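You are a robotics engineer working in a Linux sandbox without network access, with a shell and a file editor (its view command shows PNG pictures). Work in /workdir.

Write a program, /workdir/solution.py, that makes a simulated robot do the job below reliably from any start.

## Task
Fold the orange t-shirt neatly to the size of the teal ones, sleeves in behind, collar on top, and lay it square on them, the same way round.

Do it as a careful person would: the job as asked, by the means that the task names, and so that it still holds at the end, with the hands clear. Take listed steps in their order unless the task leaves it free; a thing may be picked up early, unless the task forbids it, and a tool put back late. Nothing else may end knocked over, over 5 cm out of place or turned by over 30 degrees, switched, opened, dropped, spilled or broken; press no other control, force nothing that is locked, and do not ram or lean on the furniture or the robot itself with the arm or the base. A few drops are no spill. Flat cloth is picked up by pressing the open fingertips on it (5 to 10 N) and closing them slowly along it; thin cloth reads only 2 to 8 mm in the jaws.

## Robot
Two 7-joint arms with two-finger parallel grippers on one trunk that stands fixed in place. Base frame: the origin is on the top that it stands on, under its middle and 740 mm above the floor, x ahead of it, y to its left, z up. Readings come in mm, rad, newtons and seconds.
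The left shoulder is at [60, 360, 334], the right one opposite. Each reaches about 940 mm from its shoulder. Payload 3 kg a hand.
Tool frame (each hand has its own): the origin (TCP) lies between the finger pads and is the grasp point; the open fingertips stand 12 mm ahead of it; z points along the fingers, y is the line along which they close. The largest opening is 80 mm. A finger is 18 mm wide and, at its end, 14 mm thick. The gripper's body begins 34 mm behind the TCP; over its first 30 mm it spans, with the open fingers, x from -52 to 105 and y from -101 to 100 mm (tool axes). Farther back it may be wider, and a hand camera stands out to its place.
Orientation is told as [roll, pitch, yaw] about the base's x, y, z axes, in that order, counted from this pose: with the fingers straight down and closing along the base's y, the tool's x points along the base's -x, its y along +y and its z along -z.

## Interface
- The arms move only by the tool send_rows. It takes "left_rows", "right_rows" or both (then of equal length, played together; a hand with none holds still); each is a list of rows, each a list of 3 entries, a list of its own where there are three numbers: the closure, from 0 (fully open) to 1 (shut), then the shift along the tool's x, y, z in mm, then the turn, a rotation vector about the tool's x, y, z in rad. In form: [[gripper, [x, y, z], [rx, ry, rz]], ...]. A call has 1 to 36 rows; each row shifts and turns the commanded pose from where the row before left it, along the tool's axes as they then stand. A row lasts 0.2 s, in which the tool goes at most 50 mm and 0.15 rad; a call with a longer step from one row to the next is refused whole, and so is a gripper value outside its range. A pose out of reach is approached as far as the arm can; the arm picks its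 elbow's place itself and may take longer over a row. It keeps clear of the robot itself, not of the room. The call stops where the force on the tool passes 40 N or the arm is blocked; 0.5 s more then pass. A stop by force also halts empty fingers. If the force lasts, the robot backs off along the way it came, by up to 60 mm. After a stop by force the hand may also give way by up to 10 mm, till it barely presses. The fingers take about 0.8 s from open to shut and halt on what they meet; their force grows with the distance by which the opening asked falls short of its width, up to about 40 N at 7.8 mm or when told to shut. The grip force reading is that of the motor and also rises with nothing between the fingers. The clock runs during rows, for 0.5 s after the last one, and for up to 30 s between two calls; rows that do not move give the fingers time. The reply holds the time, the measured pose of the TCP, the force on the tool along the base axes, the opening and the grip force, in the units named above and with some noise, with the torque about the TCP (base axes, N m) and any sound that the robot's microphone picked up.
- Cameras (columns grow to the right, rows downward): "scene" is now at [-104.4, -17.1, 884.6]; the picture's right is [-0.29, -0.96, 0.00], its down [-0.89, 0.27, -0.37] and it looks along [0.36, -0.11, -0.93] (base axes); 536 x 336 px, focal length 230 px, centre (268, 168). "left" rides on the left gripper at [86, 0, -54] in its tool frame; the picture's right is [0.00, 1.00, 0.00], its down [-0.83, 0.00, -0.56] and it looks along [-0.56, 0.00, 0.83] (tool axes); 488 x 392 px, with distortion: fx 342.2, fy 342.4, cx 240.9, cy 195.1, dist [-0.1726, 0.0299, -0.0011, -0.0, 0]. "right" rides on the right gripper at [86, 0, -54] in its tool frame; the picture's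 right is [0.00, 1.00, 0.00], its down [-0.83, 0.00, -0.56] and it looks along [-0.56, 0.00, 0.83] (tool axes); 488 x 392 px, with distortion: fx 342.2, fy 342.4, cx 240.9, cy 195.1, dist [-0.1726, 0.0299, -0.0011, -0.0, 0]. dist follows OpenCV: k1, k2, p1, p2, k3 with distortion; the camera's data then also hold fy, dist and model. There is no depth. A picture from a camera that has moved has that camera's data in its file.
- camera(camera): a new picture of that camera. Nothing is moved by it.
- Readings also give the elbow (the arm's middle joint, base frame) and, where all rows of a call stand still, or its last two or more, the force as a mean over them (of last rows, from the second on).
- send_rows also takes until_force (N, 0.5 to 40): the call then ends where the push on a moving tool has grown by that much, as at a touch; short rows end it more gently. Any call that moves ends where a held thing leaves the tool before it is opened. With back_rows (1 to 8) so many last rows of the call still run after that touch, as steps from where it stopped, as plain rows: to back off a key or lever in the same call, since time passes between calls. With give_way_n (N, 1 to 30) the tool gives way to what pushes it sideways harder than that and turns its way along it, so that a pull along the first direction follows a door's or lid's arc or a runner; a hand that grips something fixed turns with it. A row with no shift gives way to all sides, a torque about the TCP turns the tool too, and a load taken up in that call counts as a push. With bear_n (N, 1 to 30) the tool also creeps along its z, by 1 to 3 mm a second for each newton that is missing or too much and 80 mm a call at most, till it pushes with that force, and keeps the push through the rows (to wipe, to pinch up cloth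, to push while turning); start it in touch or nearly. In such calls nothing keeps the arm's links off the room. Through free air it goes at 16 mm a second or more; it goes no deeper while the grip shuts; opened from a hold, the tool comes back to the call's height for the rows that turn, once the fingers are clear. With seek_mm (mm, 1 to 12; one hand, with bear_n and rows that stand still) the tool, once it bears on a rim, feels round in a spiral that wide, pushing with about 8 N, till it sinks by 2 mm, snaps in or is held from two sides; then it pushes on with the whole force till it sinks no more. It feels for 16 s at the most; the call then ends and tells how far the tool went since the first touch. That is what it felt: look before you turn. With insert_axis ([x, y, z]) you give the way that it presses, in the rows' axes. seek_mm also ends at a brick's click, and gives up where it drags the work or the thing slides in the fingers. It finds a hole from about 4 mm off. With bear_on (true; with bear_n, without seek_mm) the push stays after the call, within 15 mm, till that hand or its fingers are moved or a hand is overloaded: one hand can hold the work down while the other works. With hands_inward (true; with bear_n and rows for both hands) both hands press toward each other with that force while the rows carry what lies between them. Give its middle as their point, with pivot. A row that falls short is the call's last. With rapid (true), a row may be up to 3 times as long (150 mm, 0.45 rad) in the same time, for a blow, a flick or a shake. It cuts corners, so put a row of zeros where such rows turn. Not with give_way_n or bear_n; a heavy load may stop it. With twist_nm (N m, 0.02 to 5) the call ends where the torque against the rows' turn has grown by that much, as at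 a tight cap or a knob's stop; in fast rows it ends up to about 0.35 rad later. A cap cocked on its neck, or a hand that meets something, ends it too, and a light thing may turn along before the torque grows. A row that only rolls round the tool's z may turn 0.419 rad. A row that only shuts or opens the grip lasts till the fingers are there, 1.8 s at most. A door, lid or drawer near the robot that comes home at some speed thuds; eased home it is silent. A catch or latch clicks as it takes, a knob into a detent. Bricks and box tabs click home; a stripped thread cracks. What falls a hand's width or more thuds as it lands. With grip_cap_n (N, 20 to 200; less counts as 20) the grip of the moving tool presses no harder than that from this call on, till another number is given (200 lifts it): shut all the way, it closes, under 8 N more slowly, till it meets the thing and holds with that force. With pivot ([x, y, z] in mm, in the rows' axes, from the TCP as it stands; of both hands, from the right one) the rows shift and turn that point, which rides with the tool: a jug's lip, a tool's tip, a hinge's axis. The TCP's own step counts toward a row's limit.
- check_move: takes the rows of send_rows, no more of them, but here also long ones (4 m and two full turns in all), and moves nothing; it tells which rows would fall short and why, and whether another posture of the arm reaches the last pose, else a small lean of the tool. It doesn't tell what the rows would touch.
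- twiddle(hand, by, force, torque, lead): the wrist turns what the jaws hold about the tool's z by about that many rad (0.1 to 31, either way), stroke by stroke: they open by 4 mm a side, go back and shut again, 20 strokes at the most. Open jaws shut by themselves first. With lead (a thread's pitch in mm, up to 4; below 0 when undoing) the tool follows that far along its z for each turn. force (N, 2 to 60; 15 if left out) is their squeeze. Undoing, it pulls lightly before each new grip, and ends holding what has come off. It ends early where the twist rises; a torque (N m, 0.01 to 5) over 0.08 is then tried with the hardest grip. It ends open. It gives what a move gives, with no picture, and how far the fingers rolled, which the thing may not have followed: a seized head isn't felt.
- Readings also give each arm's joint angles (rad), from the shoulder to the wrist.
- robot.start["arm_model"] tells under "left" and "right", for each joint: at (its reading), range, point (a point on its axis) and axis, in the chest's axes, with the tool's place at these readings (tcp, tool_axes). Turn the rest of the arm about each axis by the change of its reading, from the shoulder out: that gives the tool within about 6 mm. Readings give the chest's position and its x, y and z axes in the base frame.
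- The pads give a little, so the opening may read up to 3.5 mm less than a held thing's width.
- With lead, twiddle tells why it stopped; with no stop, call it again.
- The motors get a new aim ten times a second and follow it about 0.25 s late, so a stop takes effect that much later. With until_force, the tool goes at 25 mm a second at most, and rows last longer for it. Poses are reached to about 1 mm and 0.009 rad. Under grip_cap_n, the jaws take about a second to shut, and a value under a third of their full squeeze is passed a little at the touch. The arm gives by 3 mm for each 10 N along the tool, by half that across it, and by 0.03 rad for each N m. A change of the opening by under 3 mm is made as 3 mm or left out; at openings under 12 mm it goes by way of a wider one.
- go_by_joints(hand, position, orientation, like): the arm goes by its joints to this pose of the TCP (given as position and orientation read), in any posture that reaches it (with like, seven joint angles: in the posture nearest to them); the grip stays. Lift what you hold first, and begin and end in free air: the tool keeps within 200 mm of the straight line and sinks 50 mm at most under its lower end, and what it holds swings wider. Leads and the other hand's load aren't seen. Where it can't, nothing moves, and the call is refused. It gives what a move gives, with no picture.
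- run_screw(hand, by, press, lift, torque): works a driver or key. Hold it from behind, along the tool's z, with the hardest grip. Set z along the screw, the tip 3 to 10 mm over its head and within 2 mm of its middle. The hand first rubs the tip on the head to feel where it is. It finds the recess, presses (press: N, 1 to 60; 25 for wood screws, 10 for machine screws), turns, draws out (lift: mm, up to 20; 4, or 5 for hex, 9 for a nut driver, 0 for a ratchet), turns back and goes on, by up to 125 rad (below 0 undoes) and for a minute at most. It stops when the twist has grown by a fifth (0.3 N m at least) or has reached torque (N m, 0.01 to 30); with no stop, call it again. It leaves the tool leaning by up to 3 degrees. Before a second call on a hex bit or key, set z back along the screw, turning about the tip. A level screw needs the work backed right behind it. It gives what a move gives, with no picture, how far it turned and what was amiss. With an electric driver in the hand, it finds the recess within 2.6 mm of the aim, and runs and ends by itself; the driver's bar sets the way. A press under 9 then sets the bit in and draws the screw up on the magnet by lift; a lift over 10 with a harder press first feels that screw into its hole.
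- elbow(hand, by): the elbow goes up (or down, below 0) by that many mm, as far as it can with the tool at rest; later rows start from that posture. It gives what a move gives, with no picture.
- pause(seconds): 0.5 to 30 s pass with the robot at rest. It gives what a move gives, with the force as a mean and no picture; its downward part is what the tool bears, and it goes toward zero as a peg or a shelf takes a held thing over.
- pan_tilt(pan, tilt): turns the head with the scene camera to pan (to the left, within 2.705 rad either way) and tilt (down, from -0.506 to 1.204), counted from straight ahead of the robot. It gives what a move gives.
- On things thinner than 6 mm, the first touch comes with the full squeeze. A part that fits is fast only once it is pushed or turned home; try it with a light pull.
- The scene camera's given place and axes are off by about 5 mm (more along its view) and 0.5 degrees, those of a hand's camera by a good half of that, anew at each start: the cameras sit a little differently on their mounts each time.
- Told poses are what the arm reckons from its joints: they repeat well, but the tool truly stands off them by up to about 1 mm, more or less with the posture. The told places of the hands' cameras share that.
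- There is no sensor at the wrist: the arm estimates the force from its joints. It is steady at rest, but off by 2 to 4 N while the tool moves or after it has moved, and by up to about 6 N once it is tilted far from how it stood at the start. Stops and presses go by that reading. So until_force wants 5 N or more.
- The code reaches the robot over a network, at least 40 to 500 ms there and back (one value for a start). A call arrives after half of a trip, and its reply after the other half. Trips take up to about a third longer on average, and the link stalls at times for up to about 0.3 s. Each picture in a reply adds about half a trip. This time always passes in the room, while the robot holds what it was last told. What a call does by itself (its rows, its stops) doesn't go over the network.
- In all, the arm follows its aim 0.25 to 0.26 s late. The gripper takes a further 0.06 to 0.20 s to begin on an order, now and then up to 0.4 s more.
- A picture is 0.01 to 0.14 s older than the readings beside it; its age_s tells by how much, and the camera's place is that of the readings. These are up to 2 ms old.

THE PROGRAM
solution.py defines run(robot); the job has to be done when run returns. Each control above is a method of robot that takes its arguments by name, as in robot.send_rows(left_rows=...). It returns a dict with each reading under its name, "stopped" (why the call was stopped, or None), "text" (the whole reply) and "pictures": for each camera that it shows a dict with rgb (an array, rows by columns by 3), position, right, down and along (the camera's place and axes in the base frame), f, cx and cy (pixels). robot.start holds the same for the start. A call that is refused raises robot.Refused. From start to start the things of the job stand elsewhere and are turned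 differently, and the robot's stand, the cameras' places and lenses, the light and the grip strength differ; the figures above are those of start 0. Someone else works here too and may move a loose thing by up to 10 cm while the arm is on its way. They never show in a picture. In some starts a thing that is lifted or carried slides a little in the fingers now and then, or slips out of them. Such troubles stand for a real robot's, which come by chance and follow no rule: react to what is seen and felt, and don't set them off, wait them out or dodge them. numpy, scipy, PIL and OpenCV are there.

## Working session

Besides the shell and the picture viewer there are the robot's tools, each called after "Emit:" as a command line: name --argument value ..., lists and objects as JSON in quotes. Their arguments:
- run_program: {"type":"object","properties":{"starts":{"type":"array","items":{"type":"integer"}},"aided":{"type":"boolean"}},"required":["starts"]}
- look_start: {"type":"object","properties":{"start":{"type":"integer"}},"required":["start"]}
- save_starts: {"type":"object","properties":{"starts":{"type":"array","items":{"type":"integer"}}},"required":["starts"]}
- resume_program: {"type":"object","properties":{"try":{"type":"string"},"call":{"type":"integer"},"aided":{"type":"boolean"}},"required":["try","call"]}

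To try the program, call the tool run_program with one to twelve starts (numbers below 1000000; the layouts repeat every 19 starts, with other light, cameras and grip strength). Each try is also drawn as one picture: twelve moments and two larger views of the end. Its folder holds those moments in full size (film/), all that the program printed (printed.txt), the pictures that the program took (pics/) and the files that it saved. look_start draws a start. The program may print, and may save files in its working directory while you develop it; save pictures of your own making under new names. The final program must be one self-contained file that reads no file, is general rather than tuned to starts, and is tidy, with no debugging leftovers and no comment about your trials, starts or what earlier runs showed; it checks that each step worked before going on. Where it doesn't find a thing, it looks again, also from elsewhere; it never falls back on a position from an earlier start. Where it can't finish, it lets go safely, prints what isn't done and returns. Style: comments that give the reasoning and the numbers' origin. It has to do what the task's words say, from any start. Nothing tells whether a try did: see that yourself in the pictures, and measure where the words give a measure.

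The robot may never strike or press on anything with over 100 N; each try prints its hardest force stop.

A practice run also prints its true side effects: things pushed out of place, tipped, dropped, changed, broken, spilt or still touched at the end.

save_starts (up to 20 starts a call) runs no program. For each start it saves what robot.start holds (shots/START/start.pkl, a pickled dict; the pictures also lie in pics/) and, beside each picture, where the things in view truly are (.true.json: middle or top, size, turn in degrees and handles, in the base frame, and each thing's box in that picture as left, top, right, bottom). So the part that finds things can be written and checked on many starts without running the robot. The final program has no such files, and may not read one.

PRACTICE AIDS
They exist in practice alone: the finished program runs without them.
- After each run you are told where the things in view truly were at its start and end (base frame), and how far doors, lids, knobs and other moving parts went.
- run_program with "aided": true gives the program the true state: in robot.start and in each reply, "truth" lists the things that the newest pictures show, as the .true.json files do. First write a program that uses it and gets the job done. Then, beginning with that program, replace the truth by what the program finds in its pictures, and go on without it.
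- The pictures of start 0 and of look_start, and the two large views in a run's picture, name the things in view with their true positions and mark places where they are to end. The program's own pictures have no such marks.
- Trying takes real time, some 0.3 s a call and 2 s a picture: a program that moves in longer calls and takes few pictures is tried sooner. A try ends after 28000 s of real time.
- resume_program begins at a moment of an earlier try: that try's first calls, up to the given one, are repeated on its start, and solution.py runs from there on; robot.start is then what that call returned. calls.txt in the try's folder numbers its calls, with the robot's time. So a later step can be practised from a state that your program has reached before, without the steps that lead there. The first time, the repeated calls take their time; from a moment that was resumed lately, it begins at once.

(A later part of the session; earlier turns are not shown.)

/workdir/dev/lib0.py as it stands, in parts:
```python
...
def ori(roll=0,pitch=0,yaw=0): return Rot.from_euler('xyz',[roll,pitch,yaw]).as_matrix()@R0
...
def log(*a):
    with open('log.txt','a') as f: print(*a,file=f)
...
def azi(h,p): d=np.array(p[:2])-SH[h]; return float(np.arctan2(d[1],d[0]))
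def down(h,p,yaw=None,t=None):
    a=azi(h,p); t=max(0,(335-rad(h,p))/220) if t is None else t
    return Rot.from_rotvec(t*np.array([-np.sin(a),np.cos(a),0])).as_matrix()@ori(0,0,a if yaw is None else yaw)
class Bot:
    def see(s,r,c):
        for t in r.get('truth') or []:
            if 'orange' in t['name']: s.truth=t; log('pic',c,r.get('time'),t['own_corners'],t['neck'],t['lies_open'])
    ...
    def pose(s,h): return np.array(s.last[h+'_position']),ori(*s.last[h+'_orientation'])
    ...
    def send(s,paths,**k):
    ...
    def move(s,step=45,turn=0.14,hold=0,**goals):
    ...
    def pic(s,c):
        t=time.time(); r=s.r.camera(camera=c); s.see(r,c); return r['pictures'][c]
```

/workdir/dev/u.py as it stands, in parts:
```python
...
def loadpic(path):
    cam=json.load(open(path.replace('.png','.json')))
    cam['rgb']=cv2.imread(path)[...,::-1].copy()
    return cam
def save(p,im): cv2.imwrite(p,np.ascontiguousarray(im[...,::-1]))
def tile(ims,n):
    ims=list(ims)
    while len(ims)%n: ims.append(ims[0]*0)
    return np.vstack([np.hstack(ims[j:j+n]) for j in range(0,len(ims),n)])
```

View /tmp/m0.png

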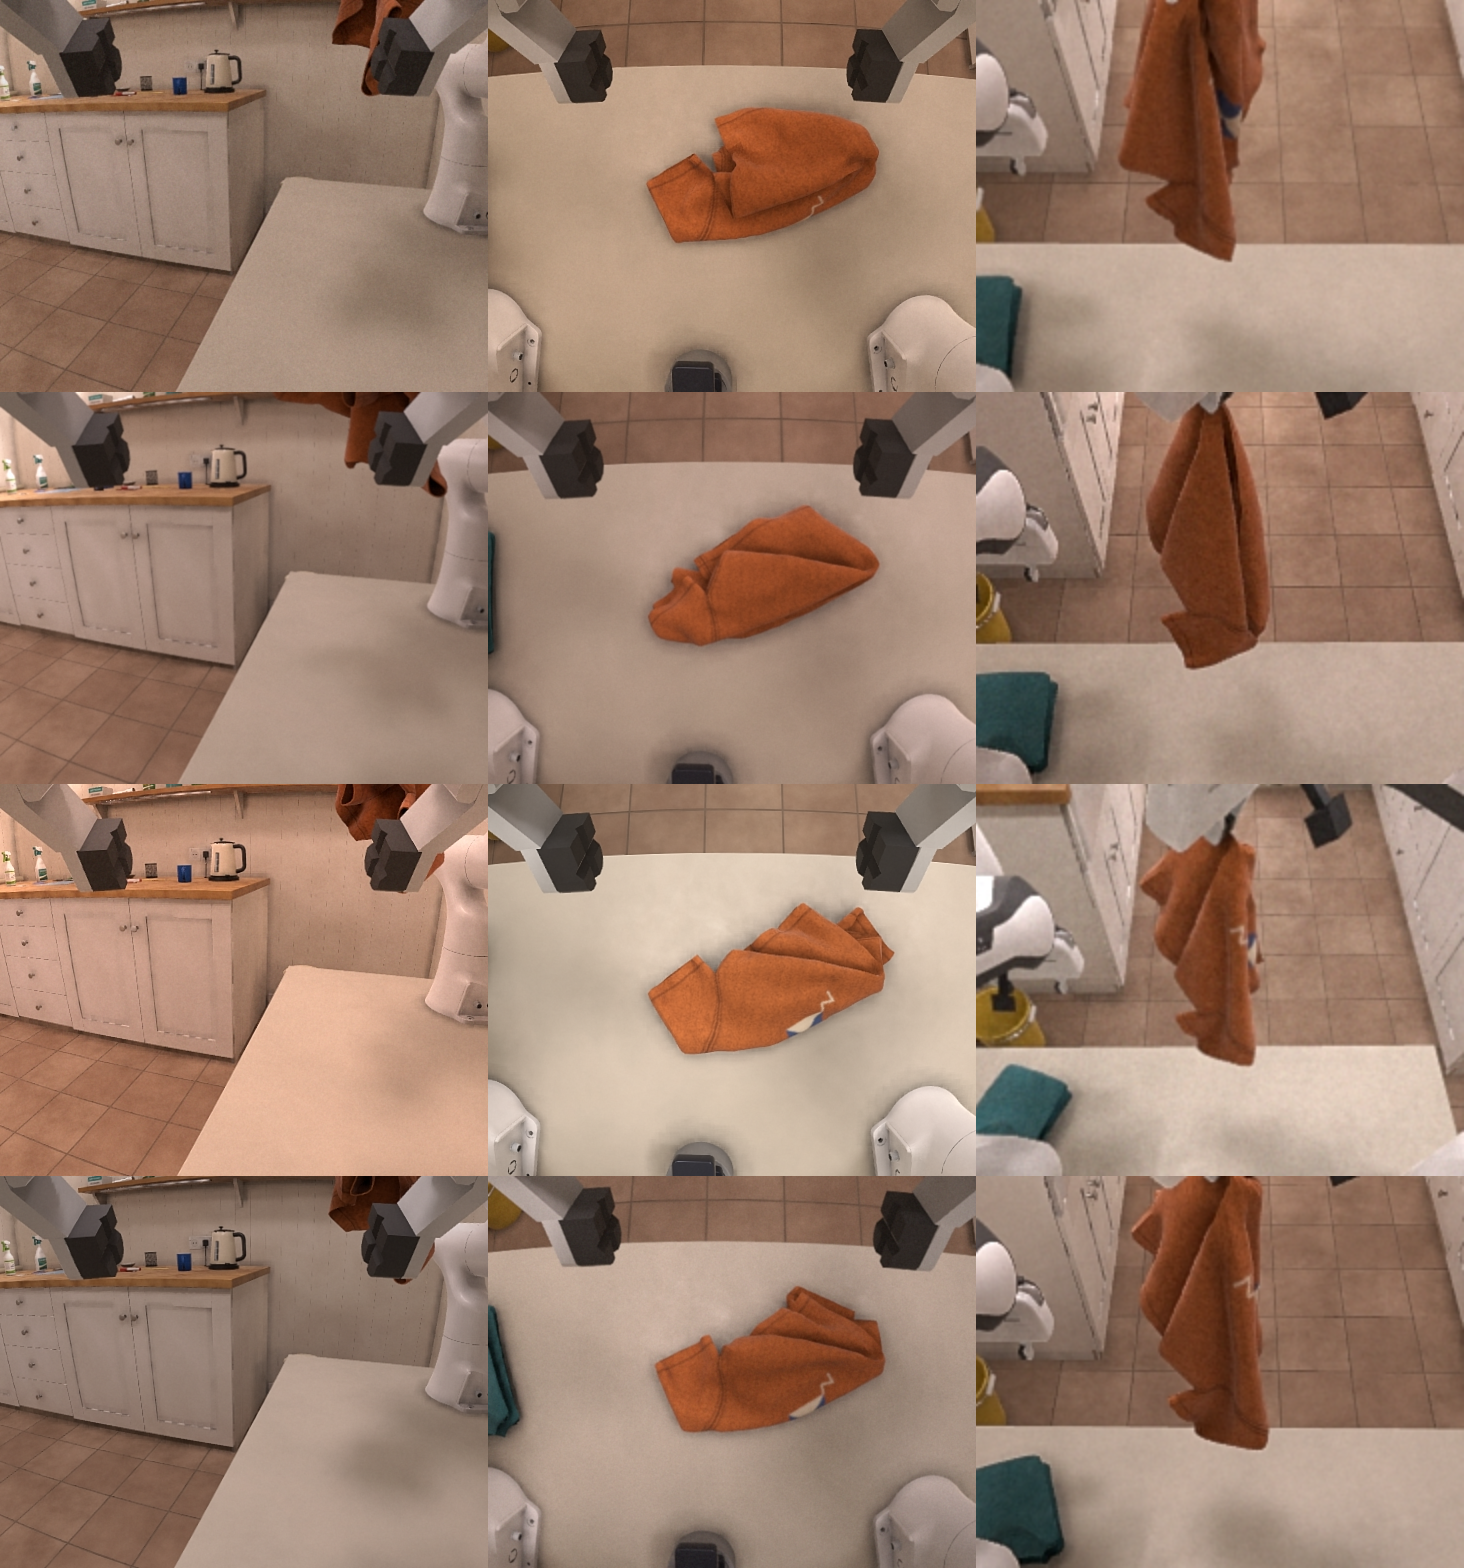

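```bash
cd /workdir; cat > dev/e4.py <<'E'
def run(robot):
    b=Bot(robot)
    h='right'; p=[400,-220]; R=down(h,p)
    b.move(right=([*p,60],R,0))
    for g in (0,.2,.4,.6,.8,1):
        b.move(right=([*p,32],R,g))
        b.send({h:[(*b.pose(h),g)]*8},bear_n=4)
        r=robot.pause(seconds=0.6); log('   g',g,r['right_position'],r['right_ft_force'],r['right_finger_gap'],r['right_gripper_force'])
        b.last=r
    log(b.last['text'])
    for g in (1,.6,.3):
        b.move(right=([*p,60],R,g)); b.pic('right')
    q=[420,220]
    b.move(right=([*p,34],R,.5),left=([*q,34],down('left',q),.5))
    b.send({k:[(*b.pose(k),g) for g in(.5,.5,.5,1)] for k in('left','right')},bear_n=6)
    log(b.last['text'])
    b.move(right=([*p,34],R,.5),left=([*q,34],down('left',q),.5))
    b.send({k:[(*b.pose(k),g) for g in(.5,.5,.5,.5,.5,.5,.7,.9,1)] for k in('left','right')},bear_n=6)
    b.move(right=([*p,334],R,.5),left=([*q,334],down('left',q),.5))
    b.move(right=([*p,634],R,.5),left=([*q,634],down('left',q),.5),step=100,rapid=True)
    b.move(right=([*p,234],R,.5),left=([*q,234],down('left',q),.5),step=140,rapid=True)
    b.move(right=([*p,634],R,.5),left=([*q,634],down('left',q),.5),step=49)
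    log(b.last['text'])
E
cat dev/lib0.py dev/e4.py > solution.py
```

```text
(no output)
```

Emit:
run_program --starts '[17]'

```text
start 17: the program ran to its end; ended at 52 s after 33 calls; force stops 0; side effects: none; picture: runs/006_start17/film.png
truly, at the start (base frame, mm): orange t-shirt middle [272.0, 190.0, 22.0], its own corners (two of the hem, then the upper outer ends) [[325.0, 208.0, 3.0], [268.0, 185.0, 2.0], [247.0, 256.0, 1.0], [303.0, 71.0, 2.0]], the middle of its top edge [223.0, 161.0, 2.0], 22% lying open; folded teal t-shirt middle [242.0, 575.0, 31.0], turned 89.0 degrees; folded teal t-shirt middle [232.0, 573.0, 10.0], turned 87.0 degrees
truly, at the end (base frame, mm): orange t-shirt middle [272.0, 190.0, 22.0], its own corners (two of the hem, then the upper outer ends) [[325.0, 208.0, 3.0], [268.0, 185.0, 2.0], [247.0, 256.0, 1.0], [303.0, 71.0, 2.0]], the middle of its top edge [223.0, 161.0, 2.0], 22% lying open
```

```bash
cd /workdir; grep -vE "^(left|right)_|^chest|^head" runs/006_start17/log.txt | cut -c1-220; cd dev;  python3 -c "
from u import *
import glob
save('/tmp/m0.png',tile([loadpic(p)['rgb'] for p in sorted(glob.glob(f'../runs/006_start17/pics/*right.png'))[1:]],3))"
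```

```text
t=2.6 real=1.9 n=10 None ('right', [399.3, -220.0, 59.8], [0.3, -0.5, 0.3], 80.0, [0.32, 0.17, 0.06, 2.81, -0.05, 0.16, 0.04])
t=3.5 real=0.8 n=1 None ('right', [400.8, -220.1, 32.1], [-1.3, -0.7, -0.2], 80.0, [0.34, 0.28, 0.03, 2.78, -0.09, 0.08, 0.06])
t=5.7 real=2.6 n=8 None ('right', [400.8, -220.7, 24.7], [-0.5, 0.2, 1.1], 80.0, [0.35, 0.31, 0.02, 2.77, -0.09, 0.06, 0.07])
   g 0 [400.8, -220.7, 24.7] [-0.6, 0.2, 1.1] 80.0 0.1
t=8.4 real=1.5 n=1 None ('right', [399.5, -219.8, 32.0], [-1.1, -1.4, -1.2], 63.9, [0.35, 0.28, 0.03, 2.78, -0.09, 0.08, 0.06])
t=10.7 real=1.7 n=8 None ('right', [400.2, -219.7, 20.6], [-1.0, -2.7, 1.3], 63.9, [0.35, 0.32, 0.01, 2.77, -0.09, 0.05, 0.07])
   g 0.2 [400.1, -219.7, 20.6] [-1.0, -2.7, 1.3] 63.9 0.1
t=13.3 real=1.7 n=1 None ('right', [399.2, -220.2, 31.4], [-0.8, -0.7, -0.9], 48.1, [0.34, 0.28, 0.02, 2.78, -0.09, 0.08, 0.06])
t=15.6 real=2.9 n=8 None ('right', [399.6, -220.2, 19.6], [-1.0, -1.9, -0.6], 48.1, [0.36, 0.33, 0.01, 2.77, -0.09, 0.04, 0.07])
   g 0.4 [399.5, -220.1, 19.7] [-1.0, -2.0, -0.5] 48.1 0.0
t=18.2 real=1.4 n=1 None ('right', [399.2, -220.2, 31.8], [-0.8, -2.6, -0.6], 32.0, [0.34, 0.28, 0.03, 2.78, -0.09, 0.08, 0.06])
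t=20.4 real=3.5 n=8 None ('right', [400.1, -220.2, 23.9], [-0.3, -0.7, 1.6], 32.0, [0.35, 0.31, 0.02, 2.77, -0.09, 0.06, 0.06])
   g 0.6 [400.1, -220.2, 23.9] [-0.3, -0.7, 1.6] 32.0 0.0
t=23.1 real=1.0 n=1 None ('right', [399.6, -220.1, 32.4], [-0.7, -1.0, 1.2], 16.1, [0.35, 0.28, 0.02, 2.78, -0.08, 0.08, 0.07])
t=25.3 real=1.7 n=8 None ('right', [399.8, -220.1, 26.3], [-0.7, -0.7, 1.5], 16.1, [0.35, 0.3, 0.02, 2.78, -0.09, 0.07, 0.07])
   g 0.8 [399.8, -220.1, 26.4] [-0.7, -0.7, 1.4] 16.1 0.0
t=27.9 real=1.0 n=1 None ('right', [399.7, -220.1, 31.9], [-0.1, -0.4, -0.1], 0.0, [0.34, 0.28, 0.03, 2.78, -0.09, 0.08, 0.06])
t=30.2 real=1.9 n=8 None ('right', [399.9, -220.1, 26.0], [0.4, -1.0, 0.6], 0.0, [0.35, 0.3, 0.02, 2.78, -0.09, 0.06, 0.06])
   g 1 [399.9, -220.1, 26.0] [0.4, -1.0, 0.6] 0.0 19.3
time: 31.4
t=32.3 real=1.1 n=1 None ('right', [398.6, -220.6, 60.0], [-1.3, -0.6, -0.5], 0.0, [0.31, 0.17, 0.06, 2.81, -0.06, 0.17, 0.04])
t=33.9 real=1.1 n=1 None ('right', [400.6, -218.9, 59.8], [-0.5, -0.5, -1.2], 32.0, [0.31, 0.17, 0.06, 2.8, -0.06, 0.17, 0.04])
t=35.5 real=1.0 n=1 None ('right', [400.8, -219.9, 60.0], [-0.3, 0.5, -1.3], 55.9, [0.31, 0.17, 0.06, 2.8, -0.06, 0.17, 0.05])
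t=38.3 real=2.0 n=9 None ('right', [399.4, -220.6, 34.2], [-1.1, 0.0, -0.1], 40.0, [0.34, 0.27, 0.03, 2.79, -0.09, 0.09, 0.06]) ('left', [419.8, 219.7, 34.2], [-0.3, 0.3, 1.5], 40.0, [0.6, 0.3, -0.15, 2.72, 0.36, 0.13, -
t=40.1 real=2.4 n=4 None ('left', [420.0, 219.7, 30.2], [-0.8, 0.2, 2.4], 0.0, [0.59, 0.32, -0.13, 2.71, 0.37, 0.12, -0.28]) ('right', [399.4, -220.9, 26.7], [-1.2, -0.1, 0.2], 0.0, [0.34, 0.3, 0.02, 2.78, -0.09, 0.07, 0
time: 40.1
left joints allow a turn about the tool's z of: [4.538, -2.967]
right joints allow a turn about the tool's z of: [2.967, -4.538]
t=41.5 real=1.0 n=1 None ('right', [400.1, -219.9, 33.5], [-1.0, -0.7, 0.9], 40.0, [0.34, 0.27, 0.03, 2.78, -0.09, 0.09, 0.06]) ('left', [419.8, 220.1, 33.4], [-1.3, -0.3, 0.3], 40.0, [0.62, 0.3, -0.17, 2.72, 0.35, 0.13,
t=44.7 real=2.5 n=9 None ('left', [419.8, 219.9, 22.4], [-0.8, -0.2, 3.4], 0.0, [0.59, 0.35, -0.13, 2.7, 0.37, 0.1, -0.27]) ('right', [400.4, -219.6, 24.4], [0.6, 0.0, 1.2], 0.0, [0.35, 0.31, 0.02, 2.77, -0.09, 0.06, 0.0
t=46.9 real=2.2 n=7 None ('right', [398.6, -220.0, 334.0], [-1.7, -2.8, -1.0], 40.0, [0.31, -0.57, 0.07, 2.62, 0.04, 1.09, -0.04]) ('left', [421.0, 220.5, 333.6], [1.2, 0.0, 0.2], 40.0, [0.72, -0.52, -0.32, 2.56, -0.18, 
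t=48.4 real=1.2 n=4 None ('right', [398.5, -219.7, 633.6], [-1.3, 0.4, -0.2], 40.0, [0.3, -0.46, 0.06, 1.75, 0.03, 1.85, -0.03]) ('left', [419.8, 220.8, 633.6], [0.1, 0.0, -0.6], 40.0, [0.74, -0.43, -0.26, 1.7, -0.1, 1.8
t=49.9 real=1.3 n=3 None ('right', [401.0, -220.8, 234.4], [0.3, -1.8, 0.0], 40.0, [0.3, -0.4, 0.09, 2.77, 0.05, 0.78, -0.04]) ('left', [419.8, 221.8, 234.5], [-0.7, -0.8, 0.6], 40.0, [0.72, -0.37, -0.37, 2.71, -0.18, 0.
t=52.4 real=3.0 n=9 None ('right', [398.9, -220.3, 633.5], [-0.8, -1.2, -0.9], 40.0, [0.29, -0.47, 0.07, 1.75, 0.03, 1.85, -0.04]) ('left', [420.5, 219.1, 633.8], [0.1, 0.3, 0.2], 40.0, [0.74, -0.42, -0.25, 1.7, -0.11, 1
time: 52.4
left joints allow a turn about the tool's z of: [4.887, -2.094]
right joints allow a turn about the tool's z of: [2.269, -4.887]
```

View /tmp/m0.png

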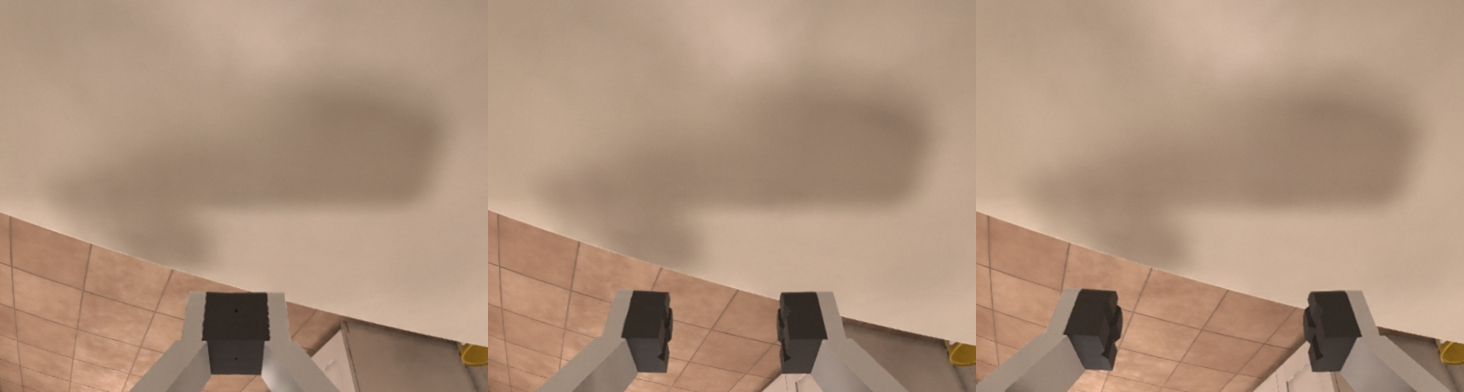

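```bash
cd /workdir; cat > dev/e4.py <<'E'
def run(robot):
    b=Bot(robot)
    h='right'; p=[400,-220]; R=down(h,p)
    b.move(right=([*p,60],R,0))
    for g in (0,.2,.4,.6,.8,1):
        b.move(right=([*p,30],R,g))
        b.move(right=([*p,4],R,g),until_force=6,step=5)
        b.send({h:[(*b.pose(h),g)]*8},bear_n=6)
        r=robot.pause(seconds=0.6); log('   g',g,r['right_position'],r['right_ft_force'],r['right_finger_gap'],r['right_gripper_force'])
        b.last=r
    for z in (20,18,16):
        b.move(right=([*p,40],R,.5))
        b.move(right=([*p,z],R,.5),hold=1)
        b.move(right=([*p,z],R,1))
    b.move(right=([*p,100],R,0))
E
cat dev/lib0.py dev/e4.py > solution.py
```

```text
(no output)
```

Emit:
run_program --starts '[17]'

```text
start 17: the program ran to its end; ended at 54 s after 35 calls; force stops 3, the hardest at 40 N; side effects: none; picture: runs/007_start17/film.png
truly, at the start (base frame, mm): orange t-shirt middle [272.0, 190.0, 22.0], its own corners (two of the hem, then the upper outer ends) [[325.0, 208.0, 3.0], [268.0, 185.0, 2.0], [247.0, 256.0, 1.0], [303.0, 71.0, 2.0]], the middle of its top edge [223.0, 161.0, 2.0], 22% lying open; folded teal t-shirt middle [242.0, 575.0, 31.0], turned 89.0 degrees; folded teal t-shirt middle [232.0, 573.0, 10.0], turned 87.0 degrees
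truly, at the end (base frame, mm): orange t-shirt middle [272.0, 190.0, 22.0], its own corners (two of the hem, then the upper outer ends) [[325.0, 208.0, 3.0], [268.0, 185.0, 2.0], [247.0, 256.0, 1.0], [303.0, 71.0, 2.0]], the middle of its top edge [223.0, 161.0, 2.0], 22% lying open; folded teal t-shirt middle [242.0, 575.0, 31.0], turned 89.0 degrees; folded teal t-shirt middle [232.0, 573.0, 10.0], turned 87.0 degrees
```

```bash
cd /workdir; cat runs/007_start17/log.txt | sed 's/stopped in row[^(]*(right hand)[^(]*/STOP /' | cut -c1-110
```

```text
t=2.6 real=2.1 n=10 None ('right', [399.3, -220.0, 59.8], [0.3, -0.5, 0.3], 80.0, [0.32, 0.17, 0.06, 2.81, -0.
t=3.5 real=0.8 n=1 None ('right', [400.8, -220.1, 30.1], [-1.3, -0.8, -0.1], 80.0, [0.34, 0.29, 0.02, 2.78, -0
t=5.3 real=1.5 n=6 STOP ('right', [400.4, -220.6, 12.4], [-0.9, -0.2, 1.7], 80.0, [0.36, 0.36, 0.01, 2.76, -0.
t=7.6 real=2.7 n=8 None ('right', [399.9, -220.5, 12.5], [-1.0, -0.7, 4.7], 79.8, [0.36, 0.36, 0.0, 2.76, -0.0
   g 0 [400.0, -220.4, 12.5] [0.1, 0.7, 3.6] 79.8 0.0
t=10.2 real=1.0 n=1 None ('right', [400.1, -219.6, 28.2], [-0.6, -1.1, -1.6], 63.9, [0.35, 0.3, 0.02, 2.78, -0
t=11.8 real=1.2 n=5 STOP (the readings are from after the stop); the commanded pose is now the measured one ('
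t=14.1 real=2.8 n=8 None ('right', [400.9, -219.7, 12.3], [-2.1, -0.1, 7.8], 63.7, [0.36, 0.36, 0.01, 2.76, -0
   g 0.2 [401.0, -219.6, 12.3] [-0.5, -1.3, 6.3] 63.7 0.1
t=16.7 real=1.3 n=1 None ('right', [398.8, -220.7, 28.9], [0.6, -1.1, -1.0], 47.6, [0.35, 0.29, 0.02, 2.78, -0
t=18.3 real=1.1 n=5 STOP (the readings are from after the stop); the commanded pose is now the measured one ('
t=20.5 real=2.0 n=8 None ('right', [400.1, -219.5, 12.4], [-3.4, -3.4, 11.3], 47.6, [0.36, 0.36, 0.01, 2.76, -
   g 0.4 [400.3, -219.4, 12.4] [-2.3, -1.6, 8.9] 47.6 0.0
t=23.1 real=0.9 n=1 None ('right', [399.4, -220.2, 27.6], [-1.2, -1.7, 0.1], 31.5, [0.35, 0.3, 0.02, 2.78, -0.
t=24.8 real=1.1 n=5 STOP ('right', [399.9, -220.5, 12.5], [-1.6, -0.5, 1.1], 31.5, [0.36, 0.36, 0.01, 2.76, -0
t=27.1 real=2.7 n=8 None ('right', [400.0, -220.5, 12.2], [-1.9, -0.8, 4.8], 31.5, [0.36, 0.36, 0.01, 2.76, -0
   g 0.6 [400.0, -220.5, 12.2] [-1.8, -0.8, 4.5] 31.5 0.1
t=29.7 real=1.1 n=1 None ('right', [400.0, -219.6, 28.6], [-1.1, 1.0, 1.5], 16.6, [0.35, 0.29, 0.02, 2.78, -0.
t=31.4 real=1.4 n=5 STOP (the readings are from after the stop); the commanded pose is now the measured one ('
t=33.6 real=2.5 n=8 None ('right', [400.1, -219.9, 12.2], [-3.4, -0.7, 7.2], 16.6, [0.36, 0.36, 0.01, 2.76, -0
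   g 0.8 [400.1, -219.9, 12.2] [-3.2, -0.6, 7.2] 16.6 0.1
t=36.2 real=1.1 n=1 None ('right', [400.1, -219.8, 28.2], [-0.6, -1.8, -0.7], 0.0, [0.35, 0.3, 0.02, 2.78, -0.
t=37.9 real=1.3 n=5 STOP ('right', [400.6, -219.9, 12.2], [-1.8, -0.1, -0.3], 0.0, [0.36, 0.36, 0.01, 2.76, -0
t=40.2 real=2.5 n=8 None ('right', [400.6, -219.9, 12.2], [-0.9, -0.7, 4.4], 0.0, [0.36, 0.36, 0.01, 2.76, -0.
   g 1 [400.6, -219.9, 12.2] [-0.9, -0.6, 4.6] 0.0 17.0
t=42.8 real=1.1 n=1 None ('right', [399.2, -219.9, 38.0], [0.9, -0.5, 0.9], 40.0, [0.34, 0.26, 0.03, 2.79, -0.
t=43.9 real=0.8 n=2 None ('right', [400.0, -220.7, 20.0], [-0.8, 0.0, 1.2], 40.0, [0.34, 0.33, 0.02, 2.76, -0.
t=45.2 real=1.5 n=1 None ('right', [399.9, -219.4, 19.9], [-1.4, -0.1, 0.1], 0.0, [0.35, 0.33, 0.01, 2.77, -0.
t=46.6 real=1.1 n=1 None ('right', [400.3, -220.4, 39.6], [-1.7, -1.1, -0.6], 40.0, [0.33, 0.25, 0.04, 2.79, -
t=47.8 real=1.0 n=2 None ('right', [399.8, -220.0, 18.4], [-1.7, 0.4, -0.1], 40.0, [0.35, 0.33, 0.01, 2.77, -0
t=49.1 real=1.1 n=1 None ('right', [399.8, -220.0, 18.3], [-1.9, 0.8, -0.3], 0.0, [0.36, 0.33, 0.01, 2.77, -0.
t=50.5 real=1.7 n=1 None ('right', [400.4, -219.7, 39.0], [0.6, -1.5, -0.7], 40.0, [0.32, 0.25, 0.05, 2.78, -0
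t=51.6 real=1.3 n=2 None ('right', [400.5, -220.7, 16.7], [-0.6, -1.5, 0.1], 40.0, [0.36, 0.34, 0.0, 2.76, -0.
t=52.9 real=1.4 n=1 None ('right', [399.9, -219.4, 16.5], [-0.2, -1.4, -0.2], 0.0, [0.37, 0.34, 0.0, 2.76, -0.
t=54.0 real=1.2 n=2 None ('right', [399.3, -220.7, 99.4], [-2.2, -0.8, -0.1], 80.0, [0.26, 0.01, 0.12, 2.83, 0
```

```bash
cd /workdir; cat >> dev/lib0.py <<'E'
    def pinch(s,pts,g=0.5,z=24,n=7):
        # pts: hand -> (xy, R)
        s.move(**{h:([*p,110],R,g) for h,(p,R) in pts.items()})
        s.move(**{h:([*p,z],R,g) for h,(p,R) in pts.items()})
        s.send({h:[(*s.pose(h),c) for c in (g,g,g,(1+g)/2,1)] for h in pts},bear_n=n)
def near_yaw(h,p,ang):
    # tool y (closing) along ang
    a=azi(h,p); y=ang-np.pi/2
    return a+(y-a+np.pi/2)%np.pi-np.pi/2
def unit(v): v=np.array(v,float); return v/np.linalg.norm(v)
E
cat > dev/e5.py <<'E'
def run(robot):
    b=Bot(robot); b.see(robot.start,'start')
    b.last=robot.pan_tilt(pan=0,tilt=1.15)
    T=b.truth; var={226:0,256:1,316:2,271:0,288:1,272:2}[int(T['centre'][0])]
    c=np.array(T['own_corners'][3]); m=np.array(T['centre']); d=unit((m-c)[:2])
    log('var',var)
    b.move(left=([400,330,330],ori(0,0,0)))
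    p=c[:2]+d*5
    b.pinch({'right':(p,down('right',p,near_yaw('right',p,np.arctan2(d[1],d[0])+np.pi/2)))},z=26)
    b.move(right=([300,0,680],down('right',[320,0],t=-0.3)),hold=1)
    b.pic('scene')
    cs=np.array(b.truth['own_corners']); k=int(np.argmin(cs[:,2])); low=cs[k]; log('lowest',k,680-low[2])
    Lh=680-low[2]
    b.move(right=([300,200,Lh-10],down('right',[300,200])))
    b.move(right=([330,-280,60],down('right',[330,-280])),step=40)
    b.move(left=([330,60,420],ori(0,0.59,0)))
    b.pic('left'); b.pic('scene')
    cs=np.array(b.truth['own_corners']); m=np.array(b.truth['centre'])
    held=int(np.argmin(np.linalg.norm(cs-b.pose('right')[0],axis=1)))
    log('held',held)
    k2=k if var==0 or held<2 else 5-held
    c=cs[k2]; d=unit((m-c)[:2]); p=c[:2]+d*10
    b.pinch({'left':(p,down('left',p,near_yaw('left',p,np.arctan2(d[1],d[0])+np.pi/2)))},z=22)
    b.move(left=([380,180,600],down('left',[380,180],t=-0.2)),right=([380,-180,600],down('right',[380,-180],t=-0.2)))
    b.pic('scene')
    for w in (210,225,240,255,270,285):
        b.move(left=([380,w,600],),right=([380,-w,600],),hold=1)
        f=b.last['right_ft_force'][1]-b.last['left_ft_force'][1]
        b.pic('scene')
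        if f>8: break
    w-=10
    b.move(left=([560,w,400],),right=([560,-w,400],))
    b.move(left=([560,w,120],ori()),right=([560,-w,120],ori()))
    b.move(left=([260,w,60],down('left',[260,w])),right=([260,-w,60],down('right',[260,-w])),step=35)
    b.move(left=(None,None,0),right=(None,None,0))
    b.move(left=([400,330,400],ori()),right=([400,-330,400],ori()))
    b.pic('scene')
    b.move(right=([350,0,450],ori(0,0.59,0)))
    b.pic('right')
E
cat dev/lib0.py dev/e5.py > solution.py
```

```text
(no output)
```

Emit:
run_program --starts '[1,3,8,11,13,17]' --aided true

```text
start 1: the program ran to its end; ended at 60 s after 27 calls; force stops 0; side effects: none; picture: runs/008_start1/film.png
truly, at the start (base frame, mm): orange t-shirt middle [226.0, 44.0, 22.0], its own corners (two of the hem, then the upper outer ends) [[281.0, 49.0, 3.0], [220.0, 40.0, 2.0], [216.0, 114.0, 1.0], [228.0, -79.0, 2.0]], the middle of its top edge [171.0, 27.0, 2.0], 22% lying open; folded teal t-shirt middle [289.0, 472.0, 31.0], turned 93.0 degrees; folded teal t-shirt middle [278.0, 466.0, 10.0], turned 91.0 degrees
truly, at the end (base frame, mm): orange t-shirt middle [315.0, 75.0, 9.0], its own corners (two of the hem, then the upper outer ends) [[427.0, 94.0, 6.0], [226.0, 245.0, 2.0], [486.0, 202.0, 10.0], [274.0, -170.0, 14.0]], the middle of its top edge [424.0, -38.0, 2.0], 55% lying open; folded teal t-shirt middle [289.0, 472.0, 31.0], turned 93.0 degrees; folded teal t-shirt middle [278.0, 466.0, 10.0], turned 91.0 degrees

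start 3: the program ran to its end; ended at 73 s after 37 calls; force stops 0; side effects: none; picture: runs/008_start3/film.png
truly, at the start (base frame, mm): orange t-shirt middle [256.0, -8.0, 22.0], its own corners (two of the hem, then the upper outer ends) [[302.0, 23.0, 3.0], [253.0, -15.0, 2.0], [213.0, 48.0, 1.0], [318.0, -114.0, 2.0]], the middle of its top edge [216.0, -50.0, 2.0], 22% lying open; folded teal t-shirt middle [282.0, 493.0, 31.0], turned 60.0 degrees; folded teal t-shirt middle [273.0, 490.0, 10.0], turned 57.0 degrees
truly, at the end (base frame, mm): orange t-shirt middle [346.0, 275.0, 16.0], its own corners (two of the hem, then the upper outer ends) [[502.0, 341.0, -8.0], [305.0, 285.0, 4.0], [338.0, 310.0, 1.0], [527.0, 259.0, -12.0]], the middle of its top edge [345.0, 283.0, 2.0], 28% lying open; folded teal t-shirt middle [282.0, 493.0, 31.0], turned 60.0 degrees; folded teal t-shirt middle [273.0, 490.0, 10.0], turned 57.0 degrees

start 8: the program ran to its end; ended at 52 s after 37 calls; force stops 0; side effects: none; picture: runs/008_start8/film.png
truly, at the start (base frame, mm): orange t-shirt middle [316.0, 21.0, 22.0], its own corners (two of the hem, then the upper outer ends) [[367.0, 43.0, 3.0], [311.0, 16.0, 2.0], [285.0, 84.0, 1.0], [356.0, -95.0, 2.0]], the middle of its top edge [269.0, -12.0, 2.0], 22% lying open; folded teal t-shirt middle [276.0, 472.0, 31.0], turned 82.0 degrees; folded teal t-shirt middle [267.0, 476.0, 10.0], turned 79.0 degrees
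truly, at the end (base frame, mm): orange t-shirt middle [394.0, 277.0, 11.0], its own corners (two of the hem, then the upper outer ends) [[537.0, 304.0, -79.0], [481.0, 377.0, 2.0], [317.0, 326.0, 1.0], [548.0, 240.0, -44.0]], the middle of its top edge [397.0, 299.0, 2.0], 30% lying open; folded teal t-shirt middle [276.0, 472.0, 31.0], turned 82.0 degrees; folded teal t-shirt middle [267.0, 476.0, 10.0], turned 79.0 degrees

start 11: the program ran to its end; ended at 60 s after 29 calls; force stops 0; side effects: none; picture: runs/008_start11/film.png
truly, at the start (base frame, mm): orange t-shirt middle [271.0, 30.0, 22.0], its own corners (two of the hem, then the upper outer ends) [[321.0, 54.0, 3.0], [267.0, 24.0, 2.0], [237.0, 91.0, 1.0], [317.0, -84.0, 2.0]], the middle of its top edge [226.0, -6.0, 2.0], 22% lying open; folded teal t-shirt middle [306.0, 483.0, 31.0], turned 102.0 degrees; folded teal t-shirt middle [296.0, 471.0, 10.0], turned 100.0 degrees
truly, at the end (base frame, mm): orange t-shirt middle [372.0, 223.0, 5.0], its own corners (two of the hem, then the upper outer ends) [[487.0, 288.0, 2.0], [257.0, 198.0, 2.0], [342.0, 152.0, 3.0], [516.0, 219.0, -116.0]], the middle of its top edge [473.0, 228.0, 1.0], 30% lying open; folded teal t-shirt middle [306.0, 483.0, 31.0], turned 102.0 degrees; folded teal t-shirt middle [296.0, 471.0, 10.0], turned 100.0 degrees

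start 13: the program ran to its end; ended at 62 s after 35 calls; force stops 0; side effects: none; picture: runs/008_start13/film.png
truly, at the start (base frame, mm): orange t-shirt middle [288.0, 42.0, 22.0], its own corners (two of the hem, then the upper outer ends) [[326.0, 82.0, 3.0], [286.0, 35.0, 2.0], [234.0, 87.0, 1.0], [371.0, -49.0, 2.0]], the middle of its top edge [258.0, -8.0, 2.0], 22% lying open; folded teal t-shirt middle [300.0, 484.0, 31.0], turned 68.0 degrees; folded teal t-shirt middle [290.0, 480.0, 10.0], turned 66.0 degrees
truly, at the end (base frame, mm): orange t-shirt middle [326.0, -51.0, 6.0], its own corners (two of the hem, then the upper outer ends) [[513.0, -148.0, -56.0], [484.0, 155.0, 13.0], [306.0, 135.0, 13.0], [273.0, -300.0, 9.0]], the middle of its top edge [193.0, -67.0, 2.0], 72% lying open; folded teal t-shirt middle [300.0, 484.0, 31.0], turned 68.0 degrees; folded teal t-shirt middle [290.0, 480.0, 10.0], turned 66.0 degrees

start 17: the program ran to its end; ended at 61 s after 35 calls; force stops 0; side effects: none; picture: runs/008_start17/film.png
truly, at the start (base frame, mm): orange t-shirt middle [272.0, 190.0, 22.0], its own corners (two of the hem, then the upper outer ends) [[325.0, 208.0, 3.0], [268.0, 185.0, 2.0], [247.0, 256.0, 1.0], [303.0, 71.0, 2.0]], the middle of its top edge [223.0, 161.0, 2.0], 22% lying open; folded teal t-shirt middle [242.0, 575.0, 31.0], turned 89.0 degrees; folded teal t-shirt middle [232.0, 573.0, 10.0], turned 87.0 degrees
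truly, at the end (base frame, mm): orange t-shirt middle [338.0, -42.0, -7.0], its own corners (two of the hem, then the upper outer ends) [[456.0, -167.0, -126.0], [464.0, 124.0, -97.0], [239.0, 168.0, 12.0], [272.0, -287.0, 5.0]], the middle of its top edge [198.0, -51.0, 2.0], 61% lying open
```

```bash
cd /workdir; cat runs/008_start1/log.txt | sed -E 's/, \[[-0-9., ]*\]\)/)/g' | cut -c1-200; grep -E "^(var|lowest|held)" runs/008*/log.txt | cut -c9-
```

```text
pic start 0.0 [[281.0, 49.0, 3.0], [220.0, 40.0, 2.0], [216.0, 114.0, 1.0], [228.0, -79.0, 2.0]] [171.0, 27.0, 2.0] 0.22
var 0
t=2.5 real=0.9 n=1 None ('left', [399.7, 330.0, 330.0], [0.8, -0.9, -1.0], 79.9)
t=6.0 real=2.4 n=12 None ('right', [227.7, -74.2, 109.7], [-0.2, 0.6, -0.1], 40.0)
t=7.1 real=2.8 n=2 None ('right', [228.0, -73.8, 26.6], [0.1, -0.5, -0.4], 40.0)
t=14.1 real=72.5 n=5 None ('right', [228.6, -73.6, 14.9], [-1.8, 0.8, 6.5], 2.2)
t=18.0 real=49.7 n=16 None ('right', [301.5, -0.5, 676.4], [-1.6, 0.7, -1.3], 2.2)
pic scene None [[282.0, -6.0, 320.0], [357.0, -7.0, 168.0], [241.0, 0.0, 203.0], [300.0, 6.0, 657.0]] [309.0, -43.0, 425.0] 0.13
lowest 1 512.0
t=20.3 real=12.6 n=6 None ('right', [300.5, 166.5, 531.2], [-1.1, 0.3, -0.4], 2.2)
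t=24.6 real=26.6 n=17 None ('right', [332.2, -280.6, 61.3], [-0.9, 0.4, -0.6], 1.9)
t=26.7 real=13.7 n=7 None ('left', [329.4, 59.4, 420.2], [0.8, -0.3, 0.5], 79.9)
pic left None [[272.0, 16.0, 7.0], [365.0, 101.0, 2.0], [244.0, 140.0, 1.0], [327.0, -274.0, 45.0]] [273.0, -81.0, 3.0] 0.38
pic scene None [[272.0, 16.0, 7.0], [365.0, 101.0, 2.0], [244.0, 140.0, 1.0], [327.0, -274.0, 45.0]] [273.0, -81.0, 3.0] 0.38
held 3
t=31.1 real=20.5 n=15 None ('left', [360.6, 89.5, 109.5], [-0.4, -0.2, 0.8], 40.0)
t=32.2 real=6.5 n=2 None ('left', [361.7, 91.4, 22.1], [-0.5, -1.1, 1.6], 40.0)
t=39.4 real=56.7 n=5 None ('left', [362.0, 91.4, 18.4], [1.5, -2.5, 6.8], 6.3)
t=42.9 real=31.5 n=14 None ('left', [380.2, 179.3, 597.5], [-1.1, -0.9, 0.0], 5.9) ('right', [380.2, -176.9, 599.5], [-0.9, 0.6, -1.5], 1.9)
pic scene None [[414.0, 120.0, 387.0], [381.0, 211.0, 555.0], [375.0, 210.0, 331.0], [382.0, -170.0, 581.0]] [401.0, -34.0, 380.0] 0.18
t=44.4 real=7.0 n=2 None ('left', [379.9, 209.7, 600.0], [-0.5, -5.3, 0.3], 5.9) ('right', [380.3, -210.0, 599.3], [0.1, 3.1, -0.8], 2.2)
pic scene None [[411.0, 96.0, 411.0], [380.0, 241.0, 557.0], [362.0, 187.0, 334.0], [380.0, -201.0, 583.0]] [386.0, -43.0, 403.0] 0.19
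t=46.8 real=12.7 n=6 None ('left', [560.4, 200.0, 399.3], [0.5, -1.5, 0.7], 5.9) ('right', [559.5, -199.9, 400.1], [-0.9, 1.2, -0.7], 1.9)
t=48.9 real=18.0 n=7 None ('left', [560.0, 198.3, 120.2], [-1.3, -1.6, -0.5], 5.9) ('right', [562.1, -198.6, 120.0], [0.2, 1.6, 0.3], 1.9)
t=52.0 real=34.8 n=9 None ('left', [260.2, 201.6, 60.0], [1.4, -0.8, 0.3], 5.2) ('right', [258.7, -201.9, 61.0], [0.5, 0.2, 0.1], 1.9)
t=53.7 real=13.0 n=1 None ('left', [260.3, 201.5, 59.9], [1.6, 0.0, 1.3], 79.9) ('right', [258.7, -201.9, 60.8], [0.4, -0.8, 0.0], 79.9)
t=56.4 real=4.5 n=9 None ('left', [400.0, 330.2, 399.7], [-0.9, -0.6, -0.7], 79.9) ('right', [401.7, -331.4, 398.9], [0.2, 0.2, -0.8], 79.9)
pic scene None [[427.0, 94.0, 6.0], [226.0, 245.0, 2.0], [486.0, 202.0, 10.0], [274.0, -170.0, 14.0]] [424.0, -38.0, 2.0] 0.55
t=59.3 real=2.4 n=8 None ('right', [347.7, 0.1, 449.8], [-0.9, -1.2, 0.6], 79.9)
pic right None [[427.0, 94.0, 6.0], [226.0, 245.0, 2.0], [486.0, 202.0, 10.0], [274.0, -170.0, 14.0]] [424.0, -38.0, 2.0] 0.55
_start1/log.txt:var 0
_start1/log.txt:lowest 1 512.0
_start1/log.txt:held 3
_start11/log.txt:var 0
_start11/log.txt:lowest 1 513.0
_start11/log.txt:held 3
_start13/log.txt:var 1
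_start13/log.txt:lowest 1 509.0
_start13/log.txt:held 3
_start17/log.txt:var 2
_start17/log.txt:lowest 1 509.0
_start17/log.txt:held 3
_start3/log.txt:var 1
_start3/log.txt:lowest 2 679.0
_start3/log.txt:held 3
_start8/log.txt:var 2
_start8/log.txt:lowest 2 679.0
_start8/log.txt:held 3
```

```bash
cd /workdir/dev; for s in 3 8 11 13 17; do echo $s; grep -E "n=5 None|stopped|n=2 None \('left', \[3[78]" ../runs/008_start$s/log.txt | sed -E 's/, \[[-0-9., ]*\]\)/)/g' | cut -c1-170; done; python3 -c "
from u import *
import glob
ims=[]
for s in (1,11,13,17):
  S=sorted(glob.glob(f'../runs/008_start{s}/pics/*scene.png'))
  ims+=[loadpic(sorted(glob.glob(f'../runs/008_start{s}/pics/*left.png'))[-1])['rgb'][::-1,::-1], cv2.resize(loadpic(S[-2])['rgb'][:196,146:390],(488,392)), loadpic(sorted(glob.glob(f'../runs/008_start{s}/pics/*right.png'))[-1])['rgb'][::-1,::-1]]
save('/tmp/m0.png',tile(ims,3))"
```

```text
3
t=12.8 real=40.1 n=5 None ('right', [315.3, -110.0, 14.9], [-3.0, -0.9, 6.6], 0.0)
t=19.7 real=2.8 n=5 None ('right', [299.9, 163.2, 670.5], [-0.7, 1.1, 2.2], 0.0)
t=39.9 real=94.1 n=5 None ('left', [219.3, 38.8, 25.3], [1.3, 1.2, 6.8], 7.0)
t=45.7 real=11.9 n=2 None ('left', [379.9, 209.8, 600.5], [1.2, -0.2, -0.2], 6.3) ('right', [380.0, -209.3, 599.8], [-0.2, 0.7, 1.8], 0.0)
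t=47.6 real=11.2 n=2 None ('left', [380.0, 225.3, 600.1], [1.7, -0.4, 0.4], 6.3) ('right', [380.2, -225.0, 599.7], [-0.7, 0.4, 2.7], 0.0)
t=49.7 real=14.6 n=2 None ('left', [380.0, 239.8, 600.4], [0.0, -0.9, 0.6], 6.3) ('right', [380.2, -240.5, 600.1], [-1.7, -0.1, 0.5], 0.0)
t=51.6 real=14.0 n=2 None ('left', [380.1, 255.2, 599.6], [0.6, -0.3, 0.6], 6.3) ('right', [379.6, -254.7, 599.8], [-1.0, 0.2, 1.2], 0.0)
t=53.6 real=10.2 n=2 None ('left', [380.2, 269.7, 600.2], [0.4, -0.1, 0.3], 6.3) ('right', [379.5, -270.0, 600.7], [-1.6, -0.3, 1.5], 0.0)
t=55.5 real=10.2 n=2 None ('left', [379.4, 284.5, 599.5], [0.7, -0.4, 0.3], 6.3) ('right', [380.3, -285.0, 599.8], [-0.8, -0.6, 1.6], 0.0)
8
t=10.2 real=35.4 n=5 None ('right', [354.7, -90.3, 15.0], [-0.6, -1.2, 5.1], 1.8)
t=12.0 real=33.9 n=16 stopped in row 7 (right hand): the held thing left the tool; the commanded pose is now the measured one ('right', [332.9, -52.9, 278.9], [1.1, -1.2,
t=29.4 real=37.6 n=5 None ('left', [288.3, 74.2, 24.6], [-1.0, 0.6, 5.8], 3.8)
t=34.1 real=6.7 n=2 None ('left', [379.4, 210.3, 600.3], [-1.4, 0.0, -1.7], 3.5) ('right', [379.6, -209.7, 600.0], [0.3, 0.7, 0.3], 0.0)
t=35.2 real=5.5 n=2 None ('left', [380.0, 225.0, 600.1], [-1.3, 1.4, -0.7], 3.5) ('right', [379.6, -225.2, 599.7], [0.4, -1.2, 2.1], 0.0)
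t=36.3 real=5.5 n=2 None ('left', [380.2, 239.7, 600.1], [-1.0, -1.2, -2.3], 3.5) ('right', [381.0, -240.3, 600.3], [0.5, 0.4, 1.3], 0.0)
t=37.4 real=5.2 n=2 None ('left', [380.2, 254.8, 599.7], [-1.3, -0.2, -2.6], 3.5) ('right', [379.2, -255.0, 599.9], [-0.9, -0.7, 1.0], 0.0)
t=38.4 real=5.9 n=2 None ('left', [380.4, 270.6, 600.1], [-2.8, -0.5, -2.0], 3.5) ('right', [380.4, -270.1, 600.1], [-0.2, 1.1, 0.9], 0.0)
t=39.5 real=5.1 n=2 None ('left', [379.8, 285.0, 600.1], [-1.5, 0.1, -2.3], 3.5) ('right', [379.7, -285.0, 599.9], [-0.5, -0.6, 0.5], 0.0)
11
t=15.1 real=79.7 n=5 None ('right', [315.7, -79.5, 14.9], [0.3, -1.0, 7.5], 2.9)
t=37.4 real=28.2 n=5 None ('left', [361.5, 83.6, 21.4], [0.7, 0.7, 6.4], 4.8)
t=42.9 real=9.2 n=2 None ('left', [379.7, 209.2, 599.7], [0.1, -3.0, 0.1], 4.4) ('right', [379.4, -209.5, 599.7], [0.3, 3.6, 0.6], 3.3)
t=44.7 real=8.2 n=2 None ('left', [379.6, 223.9, 599.5], [-0.9, -7.9, -0.3], 4.6) ('right', [379.8, -223.6, 600.0], [1.2, 8.4, 1.4], 3.9)
t=49.5 real=29.9 n=7 stopped in row 7 (right hand): the held thing left the tool; the commanded pose is now the measured one ('left', [560.3, 217.4, 140.1], [-0.1, 2.3, 0
13
t=14.7 real=69.8 n=5 None ('right', [368.4, -45.9, 14.9], [-0.9, -0.6, 7.0], 2.9)
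t=37.7 real=41.8 n=5 None ('left', [253.4, 152.9, 16.8], [1.5, -0.8, 6.4], 3.6)
t=42.5 real=8.8 n=2 None ('left', [379.2, 210.1, 599.9], [0.2, -1.2, -0.5], 3.4) ('right', [380.0, -210.8, 599.1], [-1.3, 0.3, -0.9], 2.8)
t=43.8 real=7.3 n=2 None ('left', [380.6, 224.7, 599.4], [0.6, -1.4, 0.2], 3.4) ('right', [379.8, -224.5, 600.4], [-0.5, 1.4, 0.1], 2.8)
t=45.0 real=5.2 n=2 None ('left', [379.9, 240.4, 600.1], [0.9, -2.7, -0.9], 3.5) ('right', [380.2, -240.0, 600.0], [-0.6, 2.3, 1.8], 2.8)
t=46.2 real=5.4 n=2 None ('left', [379.8, 254.3, 600.1], [0.8, -4.6, -0.3], 3.7) ('right', [380.1, -254.2, 600.7], [1.0, 3.1, -0.1], 2.9)
t=48.0 real=9.3 n=2 None ('left', [379.8, 268.3, 599.7], [-0.7, -8.6, 0.3], 3.1) ('right', [379.8, -268.3, 599.7], [0.0, 6.4, 0.0], 3.2)
17
t=14.3 real=70.5 n=5 None ('right', [302.3, 76.2, 15.1], [-1.3, -2.6, 6.5], 3.0)
t=37.5 real=40.2 n=5 None ('left', [236.9, 164.8, 17.3], [0.6, -1.3, 7.2], 3.2)
t=42.3 real=7.7 n=2 None ('left', [380.0, 209.5, 600.0], [1.8, -1.6, 0.4], 3.2) ('right', [380.0, -210.9, 599.5], [0.1, 0.1, 0.3], 3.0)
t=43.5 real=8.5 n=2 None ('left', [379.8, 225.0, 600.5], [1.1, -1.4, 0.5], 3.2) ('right', [380.1, -225.0, 600.5], [-0.2, 0.2, 0.5], 3.0)
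t=44.8 real=7.2 n=2 None ('left', [380.1, 239.3, 600.2], [1.4, -1.5, 1.3], 3.2) ('right', [380.1, -239.3, 600.0], [-1.5, -0.2, -0.7], 3.0)
t=46.0 real=5.2 n=2 None ('left', [380.0, 254.8, 599.6], [1.0, -3.1, 0.7], 3.5) ('right', [380.1, -254.8, 599.7], [-1.0, 2.4, 1.0], 3.0)
t=47.3 real=6.1 n=2 None ('left', [380.1, 269.3, 599.9], [1.0, -6.0, 1.0], 3.7) ('right', [379.3, -268.9, 600.4], [-1.5, 4.1, -0.1], 3.2)
```

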